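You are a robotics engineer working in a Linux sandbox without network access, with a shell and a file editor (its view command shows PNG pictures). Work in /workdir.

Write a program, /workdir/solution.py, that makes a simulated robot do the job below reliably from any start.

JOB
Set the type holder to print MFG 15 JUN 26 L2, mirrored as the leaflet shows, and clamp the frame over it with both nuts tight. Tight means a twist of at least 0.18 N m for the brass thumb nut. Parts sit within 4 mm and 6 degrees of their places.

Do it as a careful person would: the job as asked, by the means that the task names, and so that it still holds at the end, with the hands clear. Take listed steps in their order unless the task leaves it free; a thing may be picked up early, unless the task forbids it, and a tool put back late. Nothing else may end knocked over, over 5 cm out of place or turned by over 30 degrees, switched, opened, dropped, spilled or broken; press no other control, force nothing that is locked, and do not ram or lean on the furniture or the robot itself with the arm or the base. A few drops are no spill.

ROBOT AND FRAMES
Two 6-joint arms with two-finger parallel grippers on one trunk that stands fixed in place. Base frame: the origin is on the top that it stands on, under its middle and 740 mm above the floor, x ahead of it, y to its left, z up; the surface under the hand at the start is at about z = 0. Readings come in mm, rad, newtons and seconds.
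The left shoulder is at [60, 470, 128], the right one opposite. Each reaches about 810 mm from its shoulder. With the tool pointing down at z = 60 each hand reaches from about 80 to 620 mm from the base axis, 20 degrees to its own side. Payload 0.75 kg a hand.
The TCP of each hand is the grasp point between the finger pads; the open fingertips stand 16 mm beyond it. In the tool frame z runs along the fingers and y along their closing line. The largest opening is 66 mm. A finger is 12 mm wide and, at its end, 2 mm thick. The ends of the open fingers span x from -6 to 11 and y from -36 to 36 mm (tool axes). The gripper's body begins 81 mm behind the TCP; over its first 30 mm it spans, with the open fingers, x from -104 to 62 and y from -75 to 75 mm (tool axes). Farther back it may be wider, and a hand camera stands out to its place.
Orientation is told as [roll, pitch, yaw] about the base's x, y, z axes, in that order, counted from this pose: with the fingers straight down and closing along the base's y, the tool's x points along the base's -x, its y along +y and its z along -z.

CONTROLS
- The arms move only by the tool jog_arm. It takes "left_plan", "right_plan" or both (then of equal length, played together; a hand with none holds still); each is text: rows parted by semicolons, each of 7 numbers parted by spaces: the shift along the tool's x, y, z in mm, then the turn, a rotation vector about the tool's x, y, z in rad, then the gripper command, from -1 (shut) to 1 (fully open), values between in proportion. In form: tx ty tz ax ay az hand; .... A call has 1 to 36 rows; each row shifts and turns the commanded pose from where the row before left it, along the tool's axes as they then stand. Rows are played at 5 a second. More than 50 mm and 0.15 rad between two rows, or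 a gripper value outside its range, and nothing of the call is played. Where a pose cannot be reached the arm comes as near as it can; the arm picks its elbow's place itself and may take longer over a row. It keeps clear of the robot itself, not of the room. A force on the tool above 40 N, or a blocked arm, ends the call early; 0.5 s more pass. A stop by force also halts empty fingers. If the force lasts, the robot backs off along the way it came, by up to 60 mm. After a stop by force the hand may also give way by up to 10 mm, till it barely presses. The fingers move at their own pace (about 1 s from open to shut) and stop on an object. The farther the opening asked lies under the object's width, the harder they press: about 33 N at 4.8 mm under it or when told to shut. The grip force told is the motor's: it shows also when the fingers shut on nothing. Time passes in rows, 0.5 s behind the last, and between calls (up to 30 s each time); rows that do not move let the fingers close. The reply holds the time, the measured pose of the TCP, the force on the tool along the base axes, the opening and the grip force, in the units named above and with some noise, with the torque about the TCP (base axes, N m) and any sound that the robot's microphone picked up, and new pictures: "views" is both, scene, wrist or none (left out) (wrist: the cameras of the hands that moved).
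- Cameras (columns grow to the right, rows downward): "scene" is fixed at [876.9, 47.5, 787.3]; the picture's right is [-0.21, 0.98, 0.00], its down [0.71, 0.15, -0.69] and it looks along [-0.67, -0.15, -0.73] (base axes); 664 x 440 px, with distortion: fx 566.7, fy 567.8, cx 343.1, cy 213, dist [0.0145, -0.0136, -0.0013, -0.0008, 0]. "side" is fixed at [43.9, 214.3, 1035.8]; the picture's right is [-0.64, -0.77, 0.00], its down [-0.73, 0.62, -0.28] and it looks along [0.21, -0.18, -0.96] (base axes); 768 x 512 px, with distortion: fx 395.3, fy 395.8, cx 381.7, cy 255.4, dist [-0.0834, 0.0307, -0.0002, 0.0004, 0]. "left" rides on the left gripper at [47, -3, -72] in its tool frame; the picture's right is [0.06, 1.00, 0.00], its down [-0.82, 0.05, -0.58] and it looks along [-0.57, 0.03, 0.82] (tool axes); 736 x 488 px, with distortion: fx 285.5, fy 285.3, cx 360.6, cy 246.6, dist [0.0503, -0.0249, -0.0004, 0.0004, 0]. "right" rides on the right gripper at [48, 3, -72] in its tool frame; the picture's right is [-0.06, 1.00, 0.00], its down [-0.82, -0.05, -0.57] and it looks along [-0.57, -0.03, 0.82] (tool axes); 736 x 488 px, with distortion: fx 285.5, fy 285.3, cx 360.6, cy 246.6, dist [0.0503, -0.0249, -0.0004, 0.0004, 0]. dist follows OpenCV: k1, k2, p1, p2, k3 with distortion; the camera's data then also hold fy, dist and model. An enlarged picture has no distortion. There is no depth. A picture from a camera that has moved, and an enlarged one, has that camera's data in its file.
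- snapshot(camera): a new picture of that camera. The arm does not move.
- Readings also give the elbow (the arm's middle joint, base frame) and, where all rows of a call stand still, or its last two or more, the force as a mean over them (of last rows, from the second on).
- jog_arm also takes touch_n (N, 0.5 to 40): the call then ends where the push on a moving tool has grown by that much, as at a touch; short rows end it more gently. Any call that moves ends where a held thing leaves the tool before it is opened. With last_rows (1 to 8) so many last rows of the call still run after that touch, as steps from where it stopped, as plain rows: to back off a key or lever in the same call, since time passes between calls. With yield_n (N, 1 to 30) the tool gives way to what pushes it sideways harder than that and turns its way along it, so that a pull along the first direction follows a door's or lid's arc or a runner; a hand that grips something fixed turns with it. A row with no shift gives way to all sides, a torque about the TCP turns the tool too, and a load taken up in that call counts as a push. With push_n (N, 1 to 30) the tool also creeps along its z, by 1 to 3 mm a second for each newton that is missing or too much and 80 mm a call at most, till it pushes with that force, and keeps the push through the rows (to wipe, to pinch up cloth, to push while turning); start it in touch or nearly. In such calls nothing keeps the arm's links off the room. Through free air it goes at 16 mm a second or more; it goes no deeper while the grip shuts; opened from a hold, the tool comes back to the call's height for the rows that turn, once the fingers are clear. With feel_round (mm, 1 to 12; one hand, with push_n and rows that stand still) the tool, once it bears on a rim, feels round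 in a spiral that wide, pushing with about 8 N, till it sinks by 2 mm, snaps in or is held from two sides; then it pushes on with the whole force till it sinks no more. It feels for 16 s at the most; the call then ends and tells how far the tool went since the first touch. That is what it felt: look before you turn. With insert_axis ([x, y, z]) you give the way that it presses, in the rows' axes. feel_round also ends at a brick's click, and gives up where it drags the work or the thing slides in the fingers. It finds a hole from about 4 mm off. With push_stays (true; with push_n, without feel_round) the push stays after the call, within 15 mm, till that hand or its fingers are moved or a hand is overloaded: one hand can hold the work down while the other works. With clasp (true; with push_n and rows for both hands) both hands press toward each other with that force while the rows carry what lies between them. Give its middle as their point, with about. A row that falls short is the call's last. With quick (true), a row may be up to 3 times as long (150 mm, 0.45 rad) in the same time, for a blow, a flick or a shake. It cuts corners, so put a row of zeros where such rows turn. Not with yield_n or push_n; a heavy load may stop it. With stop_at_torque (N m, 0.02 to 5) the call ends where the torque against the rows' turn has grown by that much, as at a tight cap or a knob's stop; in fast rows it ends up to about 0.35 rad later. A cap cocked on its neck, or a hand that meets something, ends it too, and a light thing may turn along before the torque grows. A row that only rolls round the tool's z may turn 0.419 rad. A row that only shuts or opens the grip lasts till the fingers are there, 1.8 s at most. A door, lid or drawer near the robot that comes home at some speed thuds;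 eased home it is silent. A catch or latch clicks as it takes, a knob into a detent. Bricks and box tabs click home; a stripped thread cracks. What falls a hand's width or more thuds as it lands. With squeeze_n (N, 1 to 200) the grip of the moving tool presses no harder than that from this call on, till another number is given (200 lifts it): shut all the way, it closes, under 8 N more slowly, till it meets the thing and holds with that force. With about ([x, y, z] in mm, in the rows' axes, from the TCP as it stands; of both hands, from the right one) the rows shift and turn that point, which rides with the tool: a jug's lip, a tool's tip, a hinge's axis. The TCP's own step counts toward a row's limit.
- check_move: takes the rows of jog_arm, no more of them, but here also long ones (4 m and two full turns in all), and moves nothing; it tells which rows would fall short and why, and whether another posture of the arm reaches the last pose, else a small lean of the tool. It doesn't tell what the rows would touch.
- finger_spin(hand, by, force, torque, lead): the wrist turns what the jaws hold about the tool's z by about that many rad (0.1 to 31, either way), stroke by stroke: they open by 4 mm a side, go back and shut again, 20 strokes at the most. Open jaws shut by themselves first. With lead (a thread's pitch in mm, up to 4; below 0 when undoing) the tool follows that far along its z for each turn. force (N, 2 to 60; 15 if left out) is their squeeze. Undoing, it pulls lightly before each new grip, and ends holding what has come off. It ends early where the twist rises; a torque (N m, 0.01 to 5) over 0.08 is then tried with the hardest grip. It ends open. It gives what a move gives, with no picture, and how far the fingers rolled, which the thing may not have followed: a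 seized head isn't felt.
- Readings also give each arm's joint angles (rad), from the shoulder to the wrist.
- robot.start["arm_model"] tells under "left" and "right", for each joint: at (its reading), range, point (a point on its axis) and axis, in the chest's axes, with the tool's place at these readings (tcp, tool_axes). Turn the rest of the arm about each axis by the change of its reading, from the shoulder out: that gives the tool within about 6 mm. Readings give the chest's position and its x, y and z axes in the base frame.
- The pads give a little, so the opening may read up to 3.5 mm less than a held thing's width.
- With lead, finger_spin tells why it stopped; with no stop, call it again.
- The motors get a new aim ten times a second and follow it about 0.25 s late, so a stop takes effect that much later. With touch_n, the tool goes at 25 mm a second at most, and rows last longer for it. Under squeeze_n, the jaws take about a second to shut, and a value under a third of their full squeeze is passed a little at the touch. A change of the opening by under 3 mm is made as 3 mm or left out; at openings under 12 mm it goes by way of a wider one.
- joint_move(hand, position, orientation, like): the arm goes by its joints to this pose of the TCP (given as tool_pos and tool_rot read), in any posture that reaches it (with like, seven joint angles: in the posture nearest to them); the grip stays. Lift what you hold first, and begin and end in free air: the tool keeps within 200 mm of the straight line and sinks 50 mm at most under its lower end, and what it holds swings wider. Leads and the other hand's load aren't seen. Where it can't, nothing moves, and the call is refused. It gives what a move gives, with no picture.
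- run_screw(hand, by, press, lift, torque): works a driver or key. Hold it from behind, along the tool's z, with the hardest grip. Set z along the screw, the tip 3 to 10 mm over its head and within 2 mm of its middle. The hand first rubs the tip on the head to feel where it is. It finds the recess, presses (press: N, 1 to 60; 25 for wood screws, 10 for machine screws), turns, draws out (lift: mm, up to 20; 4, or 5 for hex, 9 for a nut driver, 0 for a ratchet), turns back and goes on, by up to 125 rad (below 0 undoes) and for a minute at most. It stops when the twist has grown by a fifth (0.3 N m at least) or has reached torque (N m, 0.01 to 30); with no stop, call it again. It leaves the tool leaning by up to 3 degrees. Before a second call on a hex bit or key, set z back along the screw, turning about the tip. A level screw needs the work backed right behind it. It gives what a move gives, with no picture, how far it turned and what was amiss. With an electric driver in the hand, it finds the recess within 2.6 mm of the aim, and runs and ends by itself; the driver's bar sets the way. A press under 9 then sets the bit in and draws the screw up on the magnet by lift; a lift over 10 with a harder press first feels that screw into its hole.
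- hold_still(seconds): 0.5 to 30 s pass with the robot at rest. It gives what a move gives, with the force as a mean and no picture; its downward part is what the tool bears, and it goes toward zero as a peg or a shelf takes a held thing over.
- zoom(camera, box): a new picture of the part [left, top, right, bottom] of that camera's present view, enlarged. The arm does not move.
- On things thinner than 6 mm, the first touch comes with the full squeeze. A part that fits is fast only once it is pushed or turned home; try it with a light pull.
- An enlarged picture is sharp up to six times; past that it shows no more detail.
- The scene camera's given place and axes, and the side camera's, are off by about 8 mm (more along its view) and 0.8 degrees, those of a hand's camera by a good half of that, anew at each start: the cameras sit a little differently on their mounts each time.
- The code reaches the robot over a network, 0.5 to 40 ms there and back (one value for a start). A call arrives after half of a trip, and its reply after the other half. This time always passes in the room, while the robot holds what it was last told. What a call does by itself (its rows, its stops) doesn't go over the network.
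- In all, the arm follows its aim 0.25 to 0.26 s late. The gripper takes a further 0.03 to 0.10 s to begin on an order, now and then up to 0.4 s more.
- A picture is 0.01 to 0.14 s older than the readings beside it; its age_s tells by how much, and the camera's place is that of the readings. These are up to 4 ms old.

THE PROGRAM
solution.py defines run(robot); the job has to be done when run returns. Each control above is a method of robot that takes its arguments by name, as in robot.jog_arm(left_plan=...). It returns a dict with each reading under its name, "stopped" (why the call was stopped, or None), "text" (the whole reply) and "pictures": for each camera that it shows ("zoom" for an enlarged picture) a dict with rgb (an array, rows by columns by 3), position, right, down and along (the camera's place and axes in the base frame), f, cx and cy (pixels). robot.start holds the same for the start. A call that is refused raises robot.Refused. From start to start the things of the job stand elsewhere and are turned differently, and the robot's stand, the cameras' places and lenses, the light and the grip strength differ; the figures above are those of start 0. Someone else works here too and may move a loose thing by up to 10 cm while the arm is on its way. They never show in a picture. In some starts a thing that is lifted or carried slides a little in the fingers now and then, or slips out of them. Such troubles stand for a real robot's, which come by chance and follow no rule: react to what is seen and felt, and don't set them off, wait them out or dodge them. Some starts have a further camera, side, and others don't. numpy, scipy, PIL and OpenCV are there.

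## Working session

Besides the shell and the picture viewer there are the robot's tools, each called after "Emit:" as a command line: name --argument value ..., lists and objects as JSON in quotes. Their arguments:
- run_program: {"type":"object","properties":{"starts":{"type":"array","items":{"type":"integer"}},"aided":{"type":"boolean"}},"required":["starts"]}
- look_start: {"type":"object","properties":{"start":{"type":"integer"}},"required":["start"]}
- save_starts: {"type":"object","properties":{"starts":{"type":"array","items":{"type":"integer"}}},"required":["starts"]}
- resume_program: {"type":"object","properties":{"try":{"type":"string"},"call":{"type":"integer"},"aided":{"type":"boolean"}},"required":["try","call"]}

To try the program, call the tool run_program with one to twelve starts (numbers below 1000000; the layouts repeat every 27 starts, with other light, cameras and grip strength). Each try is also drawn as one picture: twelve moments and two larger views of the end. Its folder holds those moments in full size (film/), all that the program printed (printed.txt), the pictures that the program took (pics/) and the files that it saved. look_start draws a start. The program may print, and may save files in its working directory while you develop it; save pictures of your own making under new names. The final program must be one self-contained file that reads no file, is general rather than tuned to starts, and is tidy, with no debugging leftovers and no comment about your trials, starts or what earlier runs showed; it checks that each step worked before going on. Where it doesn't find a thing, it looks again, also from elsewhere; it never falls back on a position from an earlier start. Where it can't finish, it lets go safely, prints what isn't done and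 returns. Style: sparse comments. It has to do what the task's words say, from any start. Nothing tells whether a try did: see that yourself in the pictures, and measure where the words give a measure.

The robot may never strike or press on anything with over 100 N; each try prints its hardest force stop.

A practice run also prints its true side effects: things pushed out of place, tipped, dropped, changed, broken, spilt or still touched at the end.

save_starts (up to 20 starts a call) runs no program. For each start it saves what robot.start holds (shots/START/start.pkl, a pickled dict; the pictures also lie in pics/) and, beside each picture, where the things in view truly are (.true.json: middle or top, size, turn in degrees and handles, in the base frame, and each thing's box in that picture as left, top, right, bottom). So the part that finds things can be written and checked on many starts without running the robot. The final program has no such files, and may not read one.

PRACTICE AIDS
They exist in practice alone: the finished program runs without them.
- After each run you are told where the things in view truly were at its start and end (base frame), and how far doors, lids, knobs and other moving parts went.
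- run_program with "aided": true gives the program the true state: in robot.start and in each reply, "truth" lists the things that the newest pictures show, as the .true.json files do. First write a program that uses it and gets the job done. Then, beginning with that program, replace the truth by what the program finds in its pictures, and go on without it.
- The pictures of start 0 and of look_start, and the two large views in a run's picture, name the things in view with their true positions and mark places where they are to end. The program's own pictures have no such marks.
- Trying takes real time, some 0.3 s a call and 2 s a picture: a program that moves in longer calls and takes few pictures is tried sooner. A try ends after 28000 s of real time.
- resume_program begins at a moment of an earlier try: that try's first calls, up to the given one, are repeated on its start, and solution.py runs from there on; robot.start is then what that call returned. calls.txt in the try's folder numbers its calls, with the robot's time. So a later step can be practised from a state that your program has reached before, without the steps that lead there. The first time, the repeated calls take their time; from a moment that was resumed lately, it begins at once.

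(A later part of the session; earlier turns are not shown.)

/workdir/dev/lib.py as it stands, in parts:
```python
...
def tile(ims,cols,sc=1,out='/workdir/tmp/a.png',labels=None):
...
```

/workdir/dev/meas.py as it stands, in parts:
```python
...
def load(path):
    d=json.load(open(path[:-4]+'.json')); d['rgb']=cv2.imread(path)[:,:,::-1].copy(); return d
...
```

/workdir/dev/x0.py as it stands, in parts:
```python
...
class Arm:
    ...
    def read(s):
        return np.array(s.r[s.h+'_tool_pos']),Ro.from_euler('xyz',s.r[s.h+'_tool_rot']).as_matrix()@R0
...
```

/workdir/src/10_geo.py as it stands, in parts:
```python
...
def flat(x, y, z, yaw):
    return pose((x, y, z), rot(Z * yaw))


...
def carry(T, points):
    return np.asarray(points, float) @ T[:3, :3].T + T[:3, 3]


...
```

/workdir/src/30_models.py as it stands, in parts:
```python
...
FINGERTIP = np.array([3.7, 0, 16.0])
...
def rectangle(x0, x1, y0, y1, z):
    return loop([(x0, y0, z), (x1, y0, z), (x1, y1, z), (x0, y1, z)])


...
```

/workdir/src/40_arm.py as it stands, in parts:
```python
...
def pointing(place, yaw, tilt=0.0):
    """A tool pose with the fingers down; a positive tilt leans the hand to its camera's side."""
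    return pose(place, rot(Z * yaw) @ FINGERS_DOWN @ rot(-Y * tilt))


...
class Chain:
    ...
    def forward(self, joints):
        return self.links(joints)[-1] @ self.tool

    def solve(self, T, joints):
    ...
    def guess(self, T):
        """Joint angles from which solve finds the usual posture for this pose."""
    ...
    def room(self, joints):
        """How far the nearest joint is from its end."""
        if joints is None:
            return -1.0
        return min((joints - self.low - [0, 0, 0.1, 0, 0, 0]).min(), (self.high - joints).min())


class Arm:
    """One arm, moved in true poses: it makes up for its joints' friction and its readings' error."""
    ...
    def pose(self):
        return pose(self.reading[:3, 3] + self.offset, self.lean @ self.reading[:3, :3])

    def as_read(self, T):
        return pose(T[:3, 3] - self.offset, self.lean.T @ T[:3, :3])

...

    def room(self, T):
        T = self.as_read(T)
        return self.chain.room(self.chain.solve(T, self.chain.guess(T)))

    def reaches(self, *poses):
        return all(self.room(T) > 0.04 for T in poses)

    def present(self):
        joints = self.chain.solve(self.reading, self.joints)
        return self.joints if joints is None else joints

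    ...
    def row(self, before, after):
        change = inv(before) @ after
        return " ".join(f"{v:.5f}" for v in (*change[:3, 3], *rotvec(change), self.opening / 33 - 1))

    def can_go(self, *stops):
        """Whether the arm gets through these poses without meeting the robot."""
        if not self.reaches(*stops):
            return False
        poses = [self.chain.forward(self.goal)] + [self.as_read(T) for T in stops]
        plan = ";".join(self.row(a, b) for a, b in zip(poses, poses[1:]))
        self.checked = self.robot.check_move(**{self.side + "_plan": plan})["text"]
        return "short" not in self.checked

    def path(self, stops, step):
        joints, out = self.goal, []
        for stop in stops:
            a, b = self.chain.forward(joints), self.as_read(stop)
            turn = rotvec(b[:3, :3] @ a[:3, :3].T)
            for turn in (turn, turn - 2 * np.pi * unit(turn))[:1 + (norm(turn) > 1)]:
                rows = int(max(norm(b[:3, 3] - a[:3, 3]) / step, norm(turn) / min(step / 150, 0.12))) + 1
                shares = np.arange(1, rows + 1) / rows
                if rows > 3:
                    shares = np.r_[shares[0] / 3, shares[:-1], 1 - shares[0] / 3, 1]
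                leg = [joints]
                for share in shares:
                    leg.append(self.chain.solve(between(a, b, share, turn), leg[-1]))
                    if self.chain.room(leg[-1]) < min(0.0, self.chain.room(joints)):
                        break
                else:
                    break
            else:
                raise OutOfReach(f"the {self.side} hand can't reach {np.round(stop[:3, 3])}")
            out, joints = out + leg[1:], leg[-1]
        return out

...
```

View /workdir/start0/pics/000_scene.png

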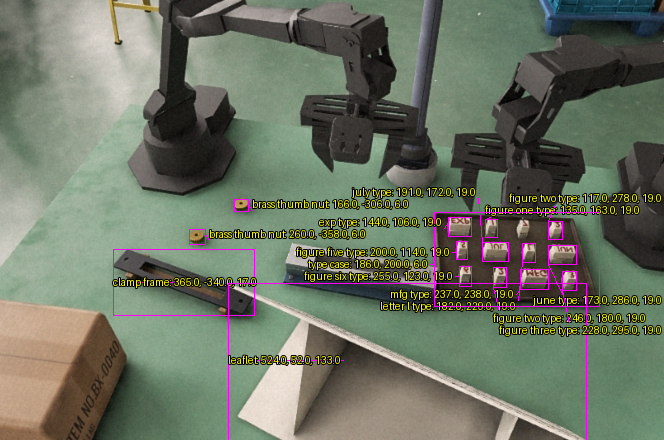

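```bash
cd /workdir && cat runs/011_start11/log.txt | cut -c1-220 | head -120; ls runs/004_start0/pics | head -40
```

```text
3 r travel<park at[ 249.7 -342.   240.8] miss[-0.3 -2.   0.8][-0.2 -0.7  0.1] F[5.4 1.6 3.6] w66.0 
5 l travel<park at[250.1 329.9 241.2] miss[ 0.1 -0.1  1.2][-0.2 -0.5  0.3] F[ 5.4 -2.9  4. ] w66.0 
   fit7 find_bar<find_holder s0.94 n164 d[ 3.3 13.5  0.3][-0.4  0.4 -0. ] e[1.7 2.8 3.8] 
9 l travel<locate_holder at[218.4   5.8 189.2] miss[  0.9   1.1 -10.8][ 1.7  0.1 -0.5] F[-4.4 14.1 -5. ] w66.0 
   fit8 find_bar<find_holder s0.94 n362 d[-8.4  8.   2. ][-0.5 -2.8 -2. ] e[0.3 0.1 0.3] 
   fit9 find_bar<find_holder s0.70 n272 d[-34.7   6.1   5.3][-0.8 -2.8 -2.1] e[0.3 0.1 0.4] 
   fit10 find_bar<find_holder s0.46 n109 d[ 3.  -5.3 -2.9][ 3.  -0.5 -2.7] e[2.3 0.3 2.1] 
[231.7 -55.7  36. ] [ -0.  -0. -90.]
12 l travel<survey at[169.1 249.6 225.2] miss[-0.9 -0.4  5.2][-1.4 -0.7  0.3] F[ 0.6 -6.4  2.9] w66.0 
15 l travel<survey at[298.8 250.1 215.6] miss[-1.2  0.1 -4.4][0.5 1.  0.1] F[-6.   3.9 -4.4] w66.0 
20 l travel<pick at[264.3 246.3  99.6] miss[ 4.7 -1.1  2.2][-0.5 -0.7  0.3] F[-0.6 -1.7  3.6] w36.0 
21 l settle<travel at[259.3 247.3  99.6] miss[-0.3 -0.1  2.2][-0.1 -0.4 -0.3] F[ 5.1 -5.4 -1. ] w36.0 
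22 l settle<pick at[261.9 249.5  59. ] miss[-0.3 -1.  -0.4][ 0.4  0.3 -0.1] F[ 0.2 -1.1  3.9] w36.0 
   fit11 pick<set_sort s0.73 n341 d[ 0.1 -0.7  1.3][ 1.3  2.7 -0.3] e[0.1 0.  0.1] H:[-307.6   30.7  -30.7] [  1.8   2.4 -20.2]
23 l settle<pick at[260.7 251.5  46.1] miss[-0.8  0.9 -0.5][-0.1 -0.3 -0.3] F[ 1.3 -1.1  2. ] w36.0 
24 l settle<pick at[258.9 252.1  44.2] miss[-2.6  1.5 -2.4][0.4 0.4 0.1] F[-5.3  3.4 -0.6] w36.0 
25 l settle<pick at[261.1 250.4  48.4] miss[-0.4 -0.2  1.8][ 0.  -0.   0.1] F[ 0.2 -0.1 -5.8] w36.0 
26 l settle<pick at[264.3 249.2  39.1] miss[ 2.8 -1.4  0.5][-0.3 -0.2  0.2] F[-0.1  0.7  2.3] w36.0 
27 l settle<pick at[261.9 250.4  40.1] miss[ 0.4 -0.2  1.5][-0.  -0.3 -0.3] F[ 5.6 -5.4 -3.2] w36.0 
28 l settle<pick at[261.5 250.   38.1] miss[-0.  -0.6 -0.5][-0.2 -0.   0.2] F[ 0.2 -1.6  3.6] w36.0 
29 l pick<set_sort at[261.1 250.3  37.6] miss[-0.4 -0.3 -1. ][-0.1  0.1  0.1] F[-1.1  1.   2.8] w16.0 
30 l pick<set_sort at[258.8 252.9  47.8] miss[-2.7  2.3 -2.8][ 0.4  0.4 -0.1] F[-0.3 -0.1 -5.9] w16.0 
35 l travel<insert at[ 234.3 -113.    94.1] miss[ 0.5  0.2 -8. ][ 1.1 -0.2 -0.2] F[-5.2 17.5 -2.7] w16.0 
36 l settle<travel at[ 232.9 -113.7   97.3] miss[-0.9 -0.5 -4.8][0.2 0.3 0.1] F[  3.7 -13.3  -1. ] w16.0 
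37 l settle<travel at[ 233.5 -113.3  110.5] miss[-0.3 -0.1  8.4][-0.3 -0.1 -0.2] F[-2.7  5.9 -2.5] w16.0 
38 l settle<travel at[ 234.3 -112.6   95. ] miss[ 0.5  0.6 -7.1][ 0.2 -0.   0.3] F[ 3.  -7.3 -2.3] w16.0 
39 l settle<travel at[ 234.3 -112.   104.5] miss[0.5 1.2 2.4][-0.2 -0.2  0.1] F[-4.9 16.1 -3.3] w16.0 
   fit12 check_held<insert s0.62 n284 d[1.1 1.2 0.6][-0.7  0.6 -0.6] e[0.  0.  0.1] H:[56.1 -0.9 36.4] [-8.5  0.3 -0.5]
   fit13 sight_holder<insert s0.99 n181 d[-0.   2.6  1.7][-1.8 -0.7  0.4] e[1.1 0.2 0.3] 
40 l settle<insert at[ 233.3 -114.    88.9] miss[ 0.  -2.7 -2.8][0.2 0.3 0.2] F[  7.4 -21.8   1.4] w16.0 
41 l settle<insert at[ 233.  -110.8   92.1] miss[-0.3  0.5  0.4][-0.  -0.1 -0.1] F[  7.5 -22.8   1.3] w16.0 
42 l settle<insert at[ 232.4 -110.6   74.4] miss[-0.9  0.7 -0.3][0.1 0.2 0. ] F[-6.4 12.3 -2.1] w16.0 
43 l settle<insert at[ 233.9 -110.5   74.4] miss[ 0.6  0.8 -0.3][ 0.2 -0.3  0.1] F[-3.3  7.5 -0.3] w16.0 
44 l settle<insert at[ 233.5 -112.6   74.5] miss[ 0.2 -1.3 -0.2][-0.3 -0.1  0.1] F[ 1.2 -8.   1.4] w16.0 
45 l settle<insert at[ 232.9 -110.9   75. ] miss[-0.4  0.4  0.3][ 0.1  0.1 -0. ] F[ 3.1 -6.7  1.1] w16.0 
   fit14 sight_holder<insert s0.97 n169 d[ 0.  -0.1 -0.4][ 0.1 -0.1  0.1] e[0.7 0.1 0.2] 
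46 l settle<insert at[ 233.4 -112.    73.1] miss[ 0.1 -0.6  1. ][ 0.  -0.1  0. ] F[ 4.1 -7.9  3. ] w16.0 
47 l settle<insert at[ 232.3 -111.8   72.9] miss[-1.  -0.4  0.8][ 0.   0.2 -0.1] F[  5.  -14.9  -0.6] w16.0 
48 l settle<insert at[ 233.3 -111.1   70.8] miss[-0.   0.3 -1.3][-0.  -0.2  0. ] F[  6.8 -21.1  -0.3] w16.0 
49 l settle<insert at[ 232.6 -111.1   74.3] miss[-0.7  0.3  2.2][-0.   0.1 -0.1] F[-7.4 17.2 -2.2] w16.0 
50 l settle<insert at[ 234.1 -110.6   72.3] miss[0.8 0.8 0.2][ 0.1  0.2 -0.1] F[-4.1 10.3 -0.4] w16.0 
56 l insert<set_sort at[ 234.3 -114.    69.2] miss[ 3.1 -2.6 14.4][-1.5 -0.7 -0.2] F[  3.7 -12.6   8.3] w16.0 
58 l insert<set_sort at[ 232.  -110.5   95.4] miss[0.8 0.9 2.1][-0.1 -0.3 -0.1] F[-1.4  6.4 -3.8] w16.0 
59 l travel<insert at[ 226.5 -115.4   97.2] miss[-3.1 -2.2 -4.8][ 0.1  0.1 -0.5] F[  6.2 -20.5   1.2] w16.0 
60 l settle<travel at[ 230.  -111.    98.1] miss[ 0.4  2.2 -3.9][1.  0.1 0.2] F[ 0.9 -4.6 -4.4] w16.0 
61 l settle<travel at[ 229.1 -114.3  104.2] miss[-0.5 -1.1  2.2][-0.4  0.2  0.3] F[  4.6 -15.1  -0.9] w16.0 
   fit15 check_held<insert s0.63 n288 d[0.9 1.1 0.4][-0.8  0.6 -0.7] e[0.  0.  0.1] H:[58.3  2.6 36.2] [ 7.   0.2 -0.4]
   fit16 sight_holder<insert s0.97 n179 d[-1.5 -1.   0.9][-0.1  0.  -0.5] e[1.  0.2 0.3] 
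62 l settle<insert at[ 231.  -112.8   94.5] miss[ 1.8 -1.3  3. ][-0.3 -0.8  0.1] F[  5.2 -18.1   1.5] w16.0 
63 l settle<insert at[ 227.5 -110.8   91.5] miss[-1.7  0.7 -0. ][-0.2  0.7  0.1] F[  3.8 -19.6   1.2] w16.0 
64 l settle<insert at[ 230.3 -110.4   93.5] miss[1.1 1.1 2. ][ 0.  -0.2  0. ] F[-3.8 16.3 -2.1] w16.0 
65 l settle<insert at[ 229.3 -111.6   91.4] miss[ 0.1 -0.1 -0.1][-0.1  0.2  0. ] F[-4.1 15.8 -2.3] w16.0 
67 l settle<insert at[ 229.9 -111.3   73.9] miss[ 0.7  0.2 -0.6][ 0.3 -0.2 -0.1] F[-4.  14.6 -1.6] w16.0 
   fit17 sight_holder<insert s0.96 n172 d[-0.2 -0.3 -0.7][-0.1  0.2 -0. ] e[0.5 0.1 0.2] 
68 l settle<insert at[ 228.3 -113.1   72.9] miss[-0.9 -1.7  0.9][-0.  -0.2 -0.3] F[-1.7  8.8  0.7] w16.0 
69 l settle<insert at[ 227.7 -113.    71.4] miss[-1.5 -1.6 -0.6][-0.1 -0.   0.3] F[  4.1 -16.9   0.7] w16.0 
70 l settle<insert at[ 229.3 -110.4   70.4] miss[ 0.1  1.  -1.6][-0.1  0.3  0.2] F[  3.  -19.   -0.2] w16.0 
70 l settle<insert at[ 230.5 -109.4   70.9] miss[ 1.3  2.  -1.1][ 0.3 -0.2  0.1] F[-3.1 13.  -1.5] w16.0 
71 l settle<insert at[ 228.  -112.    75.1] miss[-1.2 -0.6  3.1][-0.2  0.1  0. ] F[-4.5 15.9 -1.3] w16.0 
78 l insert<set_sort at[ 231.2 -111.7   56.2] miss[-0.1 -0.3  1.4][-0.4  0.  -0. ] F[-5.6 12.1  1.1] w16.0 
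80 l insert<set_sort at[ 231.5 -118.    56.4] miss[0.2 0.9 0.1][ 0.  -0.1 -0.3] F[-5.4 17.5 -0.5] w16.0 
81 l insert<set_sort at[ 231.5 -118.1   56.5] miss[ 0.2 -0.1  0.7][ 0.  -0.1 -0.3] F[  2.2 -10.1  -0.4] w16.0 
82 l insert<set_sort at[ 233.2 -118.5   55.5] miss[ 1.9 -0.5 -0.3][-0.3 -0.2 -0.3] F[  2.5 -10.5  -0.4] w28.0 
84 l insert<set_sort at[ 233.9 -119.2  101.3] miss[ 0.7 -0.7  0.8][-0.3 -0.3 -0.5] F[-5.9 18.4 -3.7] w28.0 
   fit18 sight_holder<set_sort s0.93 n187 d[0.8 1.  0.6][ 0.2 -0.2  0.2] e[0.7 0.2 0.2] 
   fit19 set_sort<set_line s0.78 n372 d[-1.2  0.3 -0.3][ 0.4  0.  -0.1] e[0.1 0.  0.1] H:[ 61.7   0.5 -12.3] [ 0.4  0.  -0.1]
88 l travel<pick at[134.1 235.1  97.7] miss[ 0.1 -0.4  0.3][-1.1 -0.6  0.8] F[ 1.4 -0.4  2.4] w35.6 
90 l settle<pick at[133.2 234.5  60.4] miss[-0.3 -1.2  1. ][ 0.1 -0.1  0.4] F[ 0.7 -0.7  3.4] w35.6 
   fit20 pick<set_sort s0.74 n189 d[ 0.4 -0.3 -0.3][ 1.1  0.8 -0.6] e[0.1 0.  0.2] H:[-289.3  -99.   -32.3] [  1.3   0.6 -20.5]
91 l settle<pick at[132.9 235.5  44.8] miss[-0.2  0.1 -0.3][-0.  -0.1 -0.3] F[ 1.4 -0.9  3.8] w35.6 
92 l settle<pick at[133.1 234.4  36.7] miss[ 0.  -1.  -0.4][-0.   0.1  0.1] F[-1.3 -1.1  3. ] w35.6 
93 l settle<pick at[133.9 236.1  39.4] miss[0.8 0.7 2.3][-0.3 -0.4 -0.1] F[ 2.4 -5.2 -0.9] w35.6 
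94 l settle<pick at[131.5 236.3  34.6] miss[-1.6  0.9 -2.5][ 0.4  0.2 -0.1] F[-0.1  3.8  1.3] w35.6 
95 l pick<set_sort at[131.5 236.3  34.6] miss[-1.6  0.9 -2.5][ 0.4  0.2 -0.1] F[-1.2  2.7  1.5] w16.0 
96 l pick<set_sort at[130.3 238.1  46.7] miss[-2.8  2.7 -2.4][ 0.6  0.2 -0.4] F[ 1.1  1.  -6.1] w16.0 
101 l travel<insert at[233.2 -83.9  94. ] miss[-0.4  1.  -6.1][ 0.9  0.8 -0.5] F[-5.  15.7 -1.8] w16.0 
102 l settle<travel at[234.5 -86.   97.1] miss[ 0.9 -1.1 -3. ][-0.  0. -0.] F[  7.5 -18.6   1.4] w16.0 
103 l settle<travel at[233.2 -85.  100.7] miss[-0.4 -0.1  0.6][-0.  -0.1 -0.1] F[  8.  -17.8   0.7] w16.0 
   fit21 check_held<insert s0.83 n116 d[ 0.7  1.4 -0.5][ 0.1 -0.4  0.1] e[0.2 0.1 0.2] H:[32.6 -1.5 33.4] [-7.8 -0.4 -0. ]
   fit22 sight_holder<insert s0.93 n205 d[-0.3  1.5 -0.6][-1.3 -0.5  0.3] e[1.1 0.2 0.2] 
104 l settle<insert at[232.6 -84.9  96.1] miss[-0.8 -0.9  5.1][-0.4 -0.1  0.3] F[ 0.6 -1.8  3.1] w16.0 
105 l settle<insert at[232.4 -84.3  91.8] miss[-1.  -0.3  0.8][-0.2 -0.2 -0.1] F[ 0.  -2.2  3.1] w16.0 
106 l settle<insert at[232.7 -82.7  88.6] miss[-0.7  1.3 -2.4][ 0.4  0.1 -0.2] F[-5.3 13.7 -1.3] w16.0 
107 l settle<insert at[234.4 -83.4  92.5] miss[1.  0.6 1.5][ 0.1 -0.  -0.1] F[-2.7  7.  -3. ] w16.0 
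108 l settle<insert at[234.2 -84.5  88.3] miss[ 0.8 -0.5 -2.7][-0.1 -0.1  0.3] F[  6.7 -14.9   0.3] w16.0 
109 l settle<insert at[233.5 -84.4  77.2] miss[ 0.1 -0.4  3.2][-0.1  0.2  0.2] F[ 0.8 -1.1  3.3] w16.0 
110 l settle<insert at[234.1 -84.4  72.6] miss[ 0.7 -0.4 -1.4][-0.1 -0.1  0.2] F[ 0.6 -2.4  3.4] w16.0 
110 l settle<insert at[232.5 -83.5  72.3] miss[-0.9  0.5 -1.7][ 0.2  0.1 -0.3] F[ 3.9 -8.6 -2.3] w16.0 
111 l settle<insert at[232.6 -82.3  72.7] miss[-0.8  1.7 -1.3][ 0.6  0.1 -0.2] F[-2.   3.3 -3.9] w16.0 
112 l settle<insert at[233.8 -85.3  75.3] miss[ 0.4 -1.3  1.3][-0.2 -0.2 -0. ] F[-1.9  3.6 -4.2] w16.0 
   fit23 sight_holder<insert s0.90 n187 d[-0.1 -0.2 -0.1][ 0.1 -0.   0.1] e[0.8 0.1 0.2] 
113 l settle<insert at[233.5 -84.2  71. ] miss[ 0.1 -0.3 -0.5][0.2 0.1 0. ] F[-3.4  8.1  0.6] w16.0 
120 l insert<set_sort at[230.2 -85.   55.5] miss[-1.2 -1.1  1.3][-0.2 -0.1 -0.1] F[  5.2 -13.3  -0.3] w16.0 
122 l insert<set_sort at[230.3 -89.6  55.5] miss[-1.1  1.8 -0.2][ 0.   0.  -0.2] F[-4.2 14.6 -0.8] w16.0 
122 l insert<set_sort at[230.3 -89.6  55.6] miss[-1.1 -0.   0.4][-0.1  0.  -0.1] F[  3.4 -11.1   0.7] w16.0 
124 l insert<set_sort at[230.  -88.5  55.7] miss[-1.4  1.1  0.5][0.1 0.1 0. ] F[-2.2  5.7 -2.9] w28.0 
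125 l insert<set_sort at[228.5 -86.6  94.3] miss[-1.5  1.9 -6.4][ 0.6  0.1 -0. ] F[ 0.3  0.2 -5.9] w28.0 
   fit24 sight_holder<set_sort s0.92 n214 d[-0.4 -0.3  0.2][-0.1 -0.  -0.4] e[1.  0.2 0.2] 
   fit25 set_sort<set_line s0.86 n225 d[-0.8  0.3  0.6][ 0.7 -0.  -0.1] e[0.1 0.  0.2] H:[ 36.6   0.6 -11.4] [ 0.7 -0.  -0.1]
129 l travel<pick at[167.1 156.2 104.6] miss[ 0.9 -5.   7.2][-1.3 -0.5  0.7] F[-0.3 -1.1  1.2] w35.6 
130 l settle<travel at[166.5 160.8 100. ] miss[ 0.3 -0.4  2.6][0.1 0.1 0.1] F[-0.8 -0.4  2.4] w35.6 
131 l settle<pick at[165.  161.6  58.6] miss[-0.3  0.8 -0.8][ 0.1 -0.2 -0.1] F[ 1.4 -0.2  3.6] w35.6 
   fit26 pick<set_sort s0.77 n221 d[ 0.1 -0.5  0.2][ 1.1  1.  -0.7] e[0.1 0.  0.1] H:[-214.8  -67.2  -31.8] [  1.2   0.8 -20.7]
132 l settle<pick at[164.6 160.   44.9] miss[-0.2 -0.8 -0.7][-0.1 -0.2 -0.3] F[ 0.8 -0.6  3.2] w35.6 
133 l settle<pick at[164.8 161.2  37.3] miss[-0.   0.4 -0.3][ 0.2 -0.2  0. ] F[ 0.3 -2.6  2.8] w35.6 
135 l pick<set_sort at[164.1 161.4  36.5] miss[-0.7  0.6 -1.1][0.2 0.1 0.3] F[-1.6  1.3  1.9] w16.0 
136 l pick<set_sort at[163.8 163.4  48.5] miss[-1.   2.6 -1.1][ 0.5  0.1 -0. ] F[-0.2  0.4 -5.7] w16.0 
140 l travel<insert at[231.7 -70.4  97.9] miss[-2.2  0.3 -4.4][ 0.4  0.3 -0.5] F[-4.9 13.5 -2.5] w16.0 
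140 l settle<travel at[234.3 -72.5 102.8] miss[ 0.4 -1.8  0.5][-0.2 -0.1 -0. ] F[ 0.9 -3.8 -2. ] w16.0 
   fit27 check_held<insert s0.71 n116 d[ 0.6  1.  -0.6][0.1 0.2 0.1] e[0.2 0.  0.2] H:[19.9 -1.1 33.3] [-7.9 -0.  -0. ]
   fit28 sight_holder<insert s0.95 n215 d[-0.   1.2 -0.4][-1.2 -0.5  0.2] e[1.7 0.2 0.3] 
142 l settle<insert at[233.2 -71.6  94.5] miss[-0.4 -2.4  1.8][-0.1 -0.   0.5] F[  4.1 -13.2   0.6] w16.0 
142 l settle<insert at[233.1 -69.1  89.3] miss[-0.5  0.1 -3.4][ 0.2  0.3 -0.1] F[  6.2 -15.8  -0.3] w16.0 
143 l settle<insert at[234.3 -68.5  93. ] miss[0.7 0.7 0.3][ 0.1 -0.2 -0. ] F[ 4.3 -8.8 -2.5] w16.0 
144 l settle<insert at[233.8 -69.7  93. ] miss[ 0.2 -0.5  0.3][-0.3 -0.  -0. ] F[ 1.4 -5.6  2.6] w16.0 
146 l settle<insert at[233.7 -69.1  79.3] miss[0.1 0.1 3.6][-0.4 -0.   0.2] F[-0.7  0.4  2.5] w16.0 
147 l settle<insert at[232.2 -67.6  72.8] miss[-1.4  1.6 -2.9][ 0.7  0.  -0.2] F[-3.8  8.5  0.4] w16.0 
148 l settle<insert at[232.7 -70.   73.5] miss[-0.9 -0.8 -2.2][ 0.   0.1 -0.1] F[ 0.2 -1.3 -4.4] w16.0 
148 l settle<insert at[233.8 -68.6  75.1] miss[ 0.2  0.6 -0.6][ 0.1  0.1 -0.1] F[  3.9 -10.   -2.6] w16.0 
   fit29 sight_holder<insert s0.92 n192 d[-0.3  0.2 -0.3][0.  0.  0.1] e[0.9 0.1 0.2] 
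000_left.json
000_left.png
000_right.json
000_right.png
000_scene.json
000_scene.png
000_side.json
000_side.png
001_zoom.json
001_zoom.png
002_zoom.json
002_zoom.png
003_zoom.json
003_zoom.png
004_zoom.json
004_zoom.png
005_zoom.json
005_zoom.png
006_zoom.json
006_zoom.png
007_zoom.json
007_zoom.png
008_zoom.json
008_zoom.png
009_zoom.json
009_zoom.png
010_zoom.json
010_zoom.png
011_zoom.json
011_zoom.png
012_zoom.json
012_zoom.png
013_zoom.json
013_zoom.png
014_zoom.json
014_zoom.png
015_zoom.json
015_zoom.png
016_zoom.json
016_zoom.png
```

View /workdir/runs/011_start11/film.png

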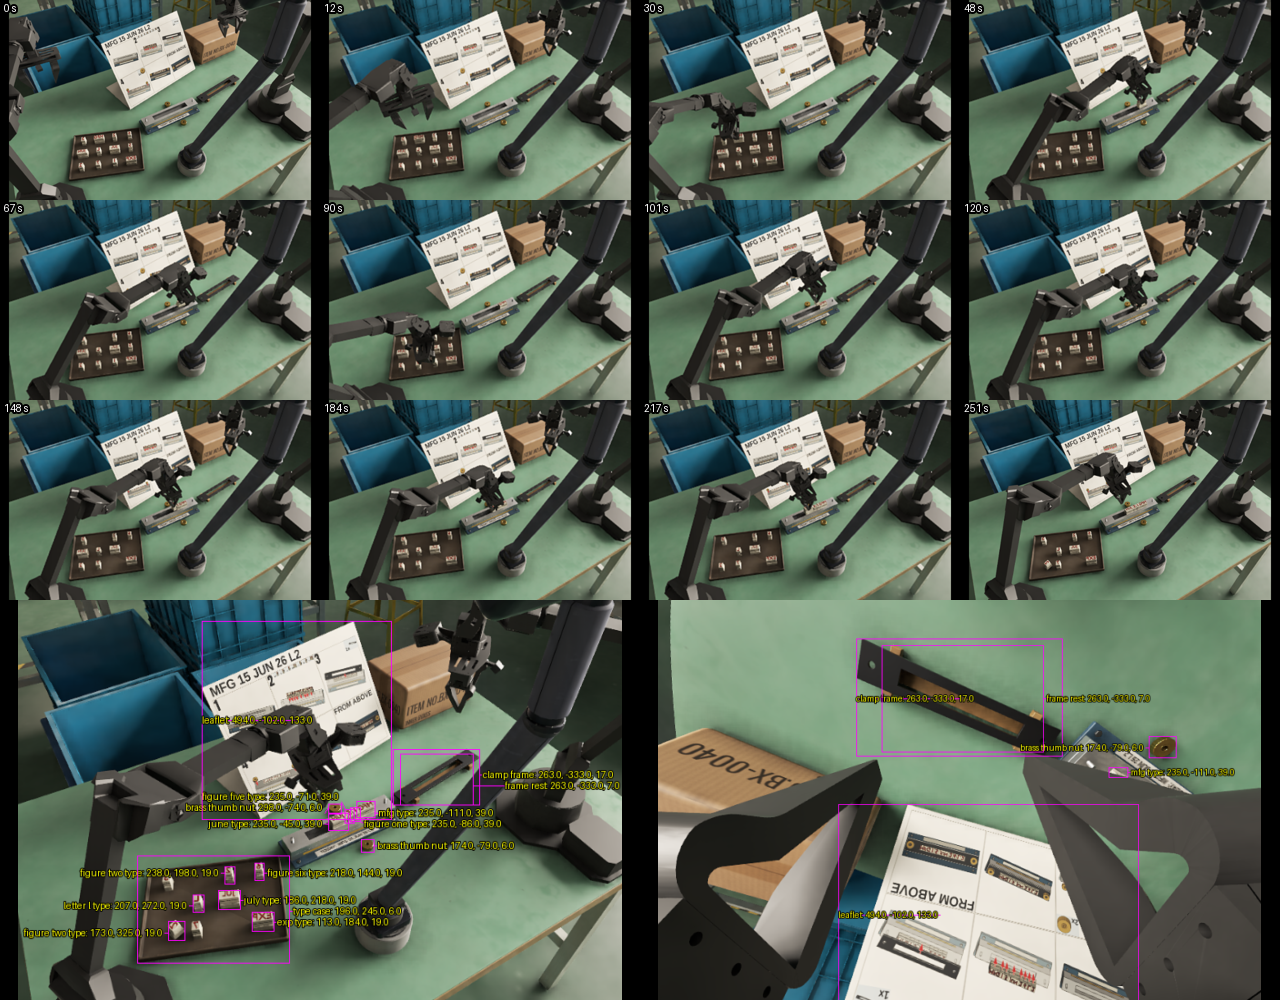

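```bash
cd /workdir && ls shots/0 shots/0/pics; python3 -c "
import json
for t in json.load(open('shots/0/pics/000_side.true.json')) if True else []: print(t)
" | cut -c1-300 | head -30; cat runs/011_start11/printed.txt | tail -30 | cut -c1-300; cat dev/e5.py; cat runs/013_start11/printed.txt | cut -c1-400 | head -30
```

```text
shots/0:
pics
start.pkl

shots/0/pics:
000_left.json
000_left.png
000_left.true.json
000_right.json
000_right.png
000_right.true.json
000_scene.json
000_scene.png
000_scene.true.json
000_side.json
000_side.png
000_side.true.json
time_s
things
Traceback (most recent call last):
  File "solution.py", line 1091, in run
    try:_run(robot)
        ~~~~^^^^^^^
  File "solution.py", line 1049, in run
    c.set_line()
    ~~~~~~~~~~^^
  File "solution.py", line 1044, in set_line
    self.set_sort(name)
    ~~~~~~~~~~~~~^^^^^^
  File "solution.py", line 1032, in set_sort
    if self.insert(name, held, side):
       ~~~~~~~~~~~^^^^^^^^^^^^^^^^^^
  File "solution.py", line 1005, in insert
    held = self.check_held(name, held)
  File "solution.py", line 987, in check_held
    raise Trouble(f"{name} isn't in the fingers")
<run_path>.Trouble: 2 isn't in the fingers
def run(robot):
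    b=Bench(robot);L,R=b.left,b.right;b.park(R);b.park(L)
    for x,y,yaw in ((175,347,-111),(130,330,-90),(51,273,-57)):
      S=flat(x,y,4,np.radians(yaw));L.opening=36
      for turn in (0,np.pi,np.pi/2,-np.pi/2):
        res=''
        for tilt in (-0.3,-0.15,0,0.1,0.2,0.3):
            G=S@flat(0,0,0,turn)@Compositor.hold('2',tilt)
            if not L.reaches(G,shifted(G,Z*60)): res+='r';continue
            res+='Y' if L.can_go(shifted(G,Z*60),G) else 'n'
            if turn==0 and tilt in (0,0.3) and x==175:print(L.checked[:400])
        print(x,y,round(np.degrees(turn)),res)
    for x,y in ((107,-340),(167,-397),(34,-262),(100,-110)):
        res=''
        for yaw in np.radians(range(-180,180,30)):
            G=pointing((x,y,18),yaw)
            res+='r' if not R.reaches(G,shifted(G,Z*60)) else 'Y' if R.can_go(shifted(G,Z*100),G) else 'n'
        print('nut',x,y,res)
left hand would fall short: row 2 (row 2: the arm would meet the robot's body; short by 16.0 mm and 0.0 rad; no clear posture reaches the last pose from here; it does with the tool turned by [0.087, 0.244, 0.0] rad about the base axes)
left hand would fall short: row 2 (row 2: the arm would meet the robot's body; short by 34.0 mm and 0.0 rad; no clear posture reaches the last pose from here; it does with the tool turned by [0.192, 0.471, -0.157] rad about the base axes)
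175 347 0 YYnnnn
175 347 180 nnnnYY
175 347 90 YYYYnn
175 347 -90 nYYYYY
130 330 0 YYYYnn
130 330 180 nnYYYY
130 330 90 nnnnnn
130 330 -90 nnnnnn
51 273 0 YYYYYY
51 273 180 nnnnnn
51 273 90 YYYYYY
51 273 -90 YYYYYY
nut 107 -340 nnnnnnnnnnnn
nut 167 -397 nrnnnnnnnnnn
nut 34 -262 YYnrYYYYYYYY
nut 100 -110 YYnrYYYYYYYY
```

```bash
cd /workdir && python3 -c "
import json
d=json.load(open('shots/0/pics/000_side.true.json'))
for t in d['things']:
    if 'type' not in t['name'] or 'case' in t['name'] or 'holder' in t['name'] or 'mfg' in t['name']: print(t)
" | cut -c1-330
cat > dev/map.py <<'E'
exec(open('/workdir/dev/lib.py').read())
ims=[]
def things(s):
    out={}
    for f in glob.glob(f'/workdir/shots/{s}/pics/*.true.json'):
        for t in json.load(open(f))['things']:
            p=t.get('middle') or t.get('top')
            out[(t['name'],tuple(p))]=t
    return list(out.values())
if __name__=='__main__':
  H=pickle.load(open('/workdir/tmp/holders.pkl','rb'))
  print(type(H), list(H.items())[:2] if isinstance(H,dict) else H[:2])
E
python3 dev/map.py
```

```text
{'name': 'mfg type', 'centre': [237.0, 238.0, 19.0], 'size': [36.0, 22.0, 30.0], 'yaw': -81.0, 'tilt': 0, 'foot_top_z': [4.0, 34.0], 'box': [313, 309, 330, 326]}
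{'name': 'clamp frame', 'centre': [365.0, -340.0, 17.0], 'size': [252.0, 40.0, 5.0], 'yaw': -101.0, 'tilt': 0, 'foot_top_z': [14.0, 19.0]}
{'name': 'brass thumb nut', 'centre': [166.0, -306.0, 6.0], 'size': [26.0, 26.0, 11.0], 'yaw': 48.0, 'tilt': 0, 'foot_top_z': [0.0, 11.0], 'box': [484, 208, 493, 217]}
{'name': 'brass thumb nut', 'centre': [260.0, -358.0, 6.0], 'size': [26.0, 26.0, 11.0], 'yaw': 91.0, 'tilt': 0, 'foot_top_z': [0.0, 11.0], 'box': [475, 174, 484, 184]}
{'name': 'leaflet', 'centre': [524.0, 52.0, 133.0], 'size': [420.0, 193.0, 265.0], 'yaw': -105.0, 'tilt': 0, 'foot_top_z': [0.0, 265.0], 'box': [196, 97, 392, 257]}
{'name': 'type case', 'centre': [186.0, 200.0, 6.0], 'size': [260.0, 190.0, 12.0], 'yaw': -81.0, 'tilt': 0, 'foot_top_z': [0.0, 12.0], 'box': [283, 264, 405, 387]}
<class 'dict'> [(0, [(np.float64(294.5945665506815), np.float64(-49.12918161308395), np.float64(-89.73721533548003), 0.9731182795698925), (np.float64(295.5030105723876), np.float64(-38.27497082766794), np.float64(-90.01062546880101), 0.9870967741935484)]), (1, [(np.float64(218.01219960057261), np.float64(-46.29185558723661), np.float64(-89.56579684131928), 0.9770114942528736), (np.float64(234.79697991138994), np.float64(-61.17060198742524), np.float64(-89.87059541086977), 0.9421487603305785)])]
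```

```bash
cd /workdir && cat > dev/map.py <<'E'
exec(open('/workdir/dev/lib.py').read())
def things(s):
    out={}
    for f in glob.glob(f'/workdir/shots/{s}/pics/*.true.json'):
        for t in json.load(open(f))['things']:
            out[(t['name'],tuple(t['centre']))]=t
    return list(out.values())
if __name__=='__main__':
  H=pickle.load(open('/workdir/tmp/holders.pkl','rb'));ims=[]
  S=0.28
  def P(p): return (int((620-p[1])*S*16),int((680-p[0])*S*16))
  for s in range(27):
    im=np.full((int(740*S),int(1240*S),3),255,np.uint8)
    def box(c,size,yaw,col):
        T=flat(c[0],c[1],0,np.radians(yaw));pts=carry(T,[(a*size[0]/2,b*size[1]/2,0) for a,b in((1,1),(1,-1),(-1,-1),(-1,1))])
        cv2.polylines(im,[np.array([P(p) for p in pts])],True,col,1,cv2.LINE_AA,4)
    for t in things(s):
        n=t['name']
        if 'nut' in n: cv2.circle(im,P(t['centre']),int(13*S*16),(0,140,255),-1,cv2.LINE_AA,4)
        else: box(t['centre'],t['size'],t['yaw'],(0,0,200) if n.endswith('type') else (0,0,0) if 'frame' in n else (0,160,0))
    if H.get(s):
        h=np.mean([x[:2] for x in H[s]],0);box(h,(252,80),-90,(255,0,0))
    for c,r in(((0,0),40),((60,470),90),((60,-470),90)): cv2.circle(im,P(c),int(r*S*16),(120,120,120),1,cv2.LINE_AA,4)
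    cv2.rectangle(im,(0,0),(im.shape[1]-1,im.shape[0]-1),(0,0,0))
    cv2.putText(im,str(s),(4,16),0,0.55,(0,0,0),1);ims.append(im)
  tile(ims,4)
E
python3 dev/map.py
```

```text
(no output)
```

View /workdir/tmp/a.png

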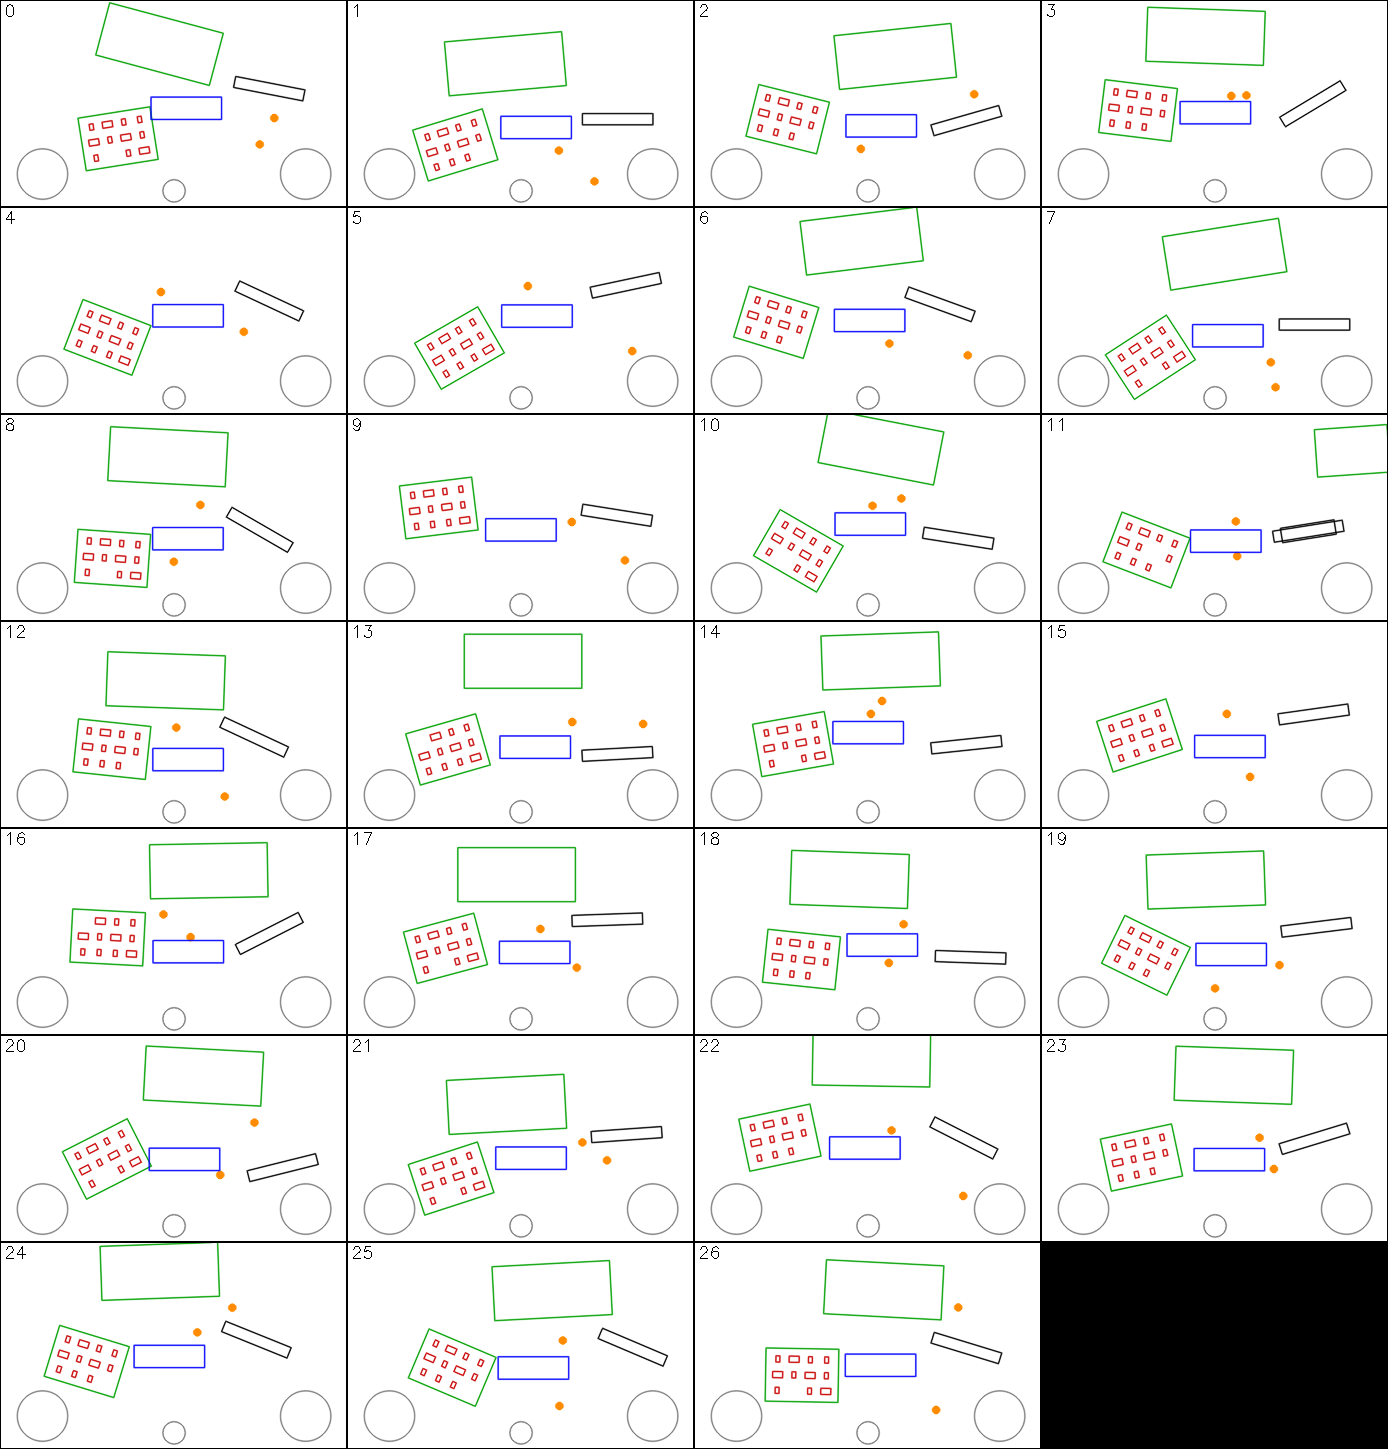

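```bash
cd /workdir && python3 - <<'E'
import re
s=open('src/40_arm.py').read()
old=s[s.index("    def room(self, T):\n        T = self.as_read(T)"):s.index("    def present(self):")]
new='''    def reaches(self, *poses, bend=0.6):
        """Whether the arm gets to these poses with its elbow bent by at least that much."""
        for T in map(self.as_read, poses):
            joints = self.chain.solve(T, self.chain.guess(T))
            if self.chain.room(joints) < 0.04 or joints[2] < bend:
                return False
        return True

'''
s=s.replace(old,new)
old=s[s.index("    def can_go(self, *stops):"):s.index("    def path(self, stops, step):")]
new='''    def can_go(self, *stops):
        """Whether the arm gets through these poses without meeting the robot."""
        try:
            path = self.path(stops, 40.0)
        except OutOfReach:
            return False
        poses = [self.chain.forward(joints) for joints in [self.goal] + path[::-(len(path) // 12 + 1)][::-1]]
        plan = ";".join(self.row(a, b) for a, b in zip(poses, poses[1:]))
        return "short" not in self.robot.check_move(**{self.side + "_plan": plan})["text"]

'''
s=s.replace(old,new)
open('src/40_arm.py','w').write(s)
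E
cat > dev/k1.py <<'E'
exec(open('/workdir/dev/lib.py').read())
class R: start=pickle.load(open('/workdir/shots/0/start.pkl','rb'))
a=Arm(R,'left');print(a.chain.low,a.chain.high,a.chain.shoulder)
for hx,hy in((185,-55),(292,-55),(292,5),(185,5)):
  for u in (61,0,-70):
    out=[]
    for t in (0,0.1,0.2,0.3,0.4,0.5,0.6):
        T=pointing((hx,hy-u,41),-np.pi/2,t)@pose(-FINGERTIP);j=a.chain.solve(T,a.chain.guess(T))
        out.append(np.nan if j is None else j[2])
    print(hx,hy,u,np.array(out))
E
python3 dev/k1.py
```

```text
[-3.05 -1.82  0.03 -3.05 -1.83 -3.05] [3.05 1.22 3.11 3.05 2.2  3.05] [ 60.  470.  127.8]
185 -55 61 [ nan 0.56 0.84 1.03 1.19 1.32 1.44]
185 -55 0 [0.99 1.15 1.29 1.42 1.53 1.64 1.73]
185 -55 -70 [1.44 1.55 1.65 1.75 1.85 1.94 2.02]
292 -55 61 [ nan  nan  nan 0.69 0.91 1.07 1.21]
292 -55 0 [0.63 0.86 1.04 1.18 1.31 1.42 1.52]
292 -55 -70 [1.21 1.33 1.44 1.54 1.64 1.73 1.81]
292 5 61 [0.62 0.86 1.03 1.18 1.31 1.42 1.52]
292 5 0 [1.15 1.27 1.39 1.5  1.6  1.69 1.77]
292 5 -70 [1.51 1.61 1.7  1.78 1.86 1.94 2.01]
185 5 61 [0.98 1.15 1.29 1.41 1.53 1.63 1.73]
185 5 0 [1.38 1.5  1.61 1.71 1.81 1.9  1.98]
185 5 -70 [1.72 1.82 1.91 1.99 2.08 2.16 2.23]
```

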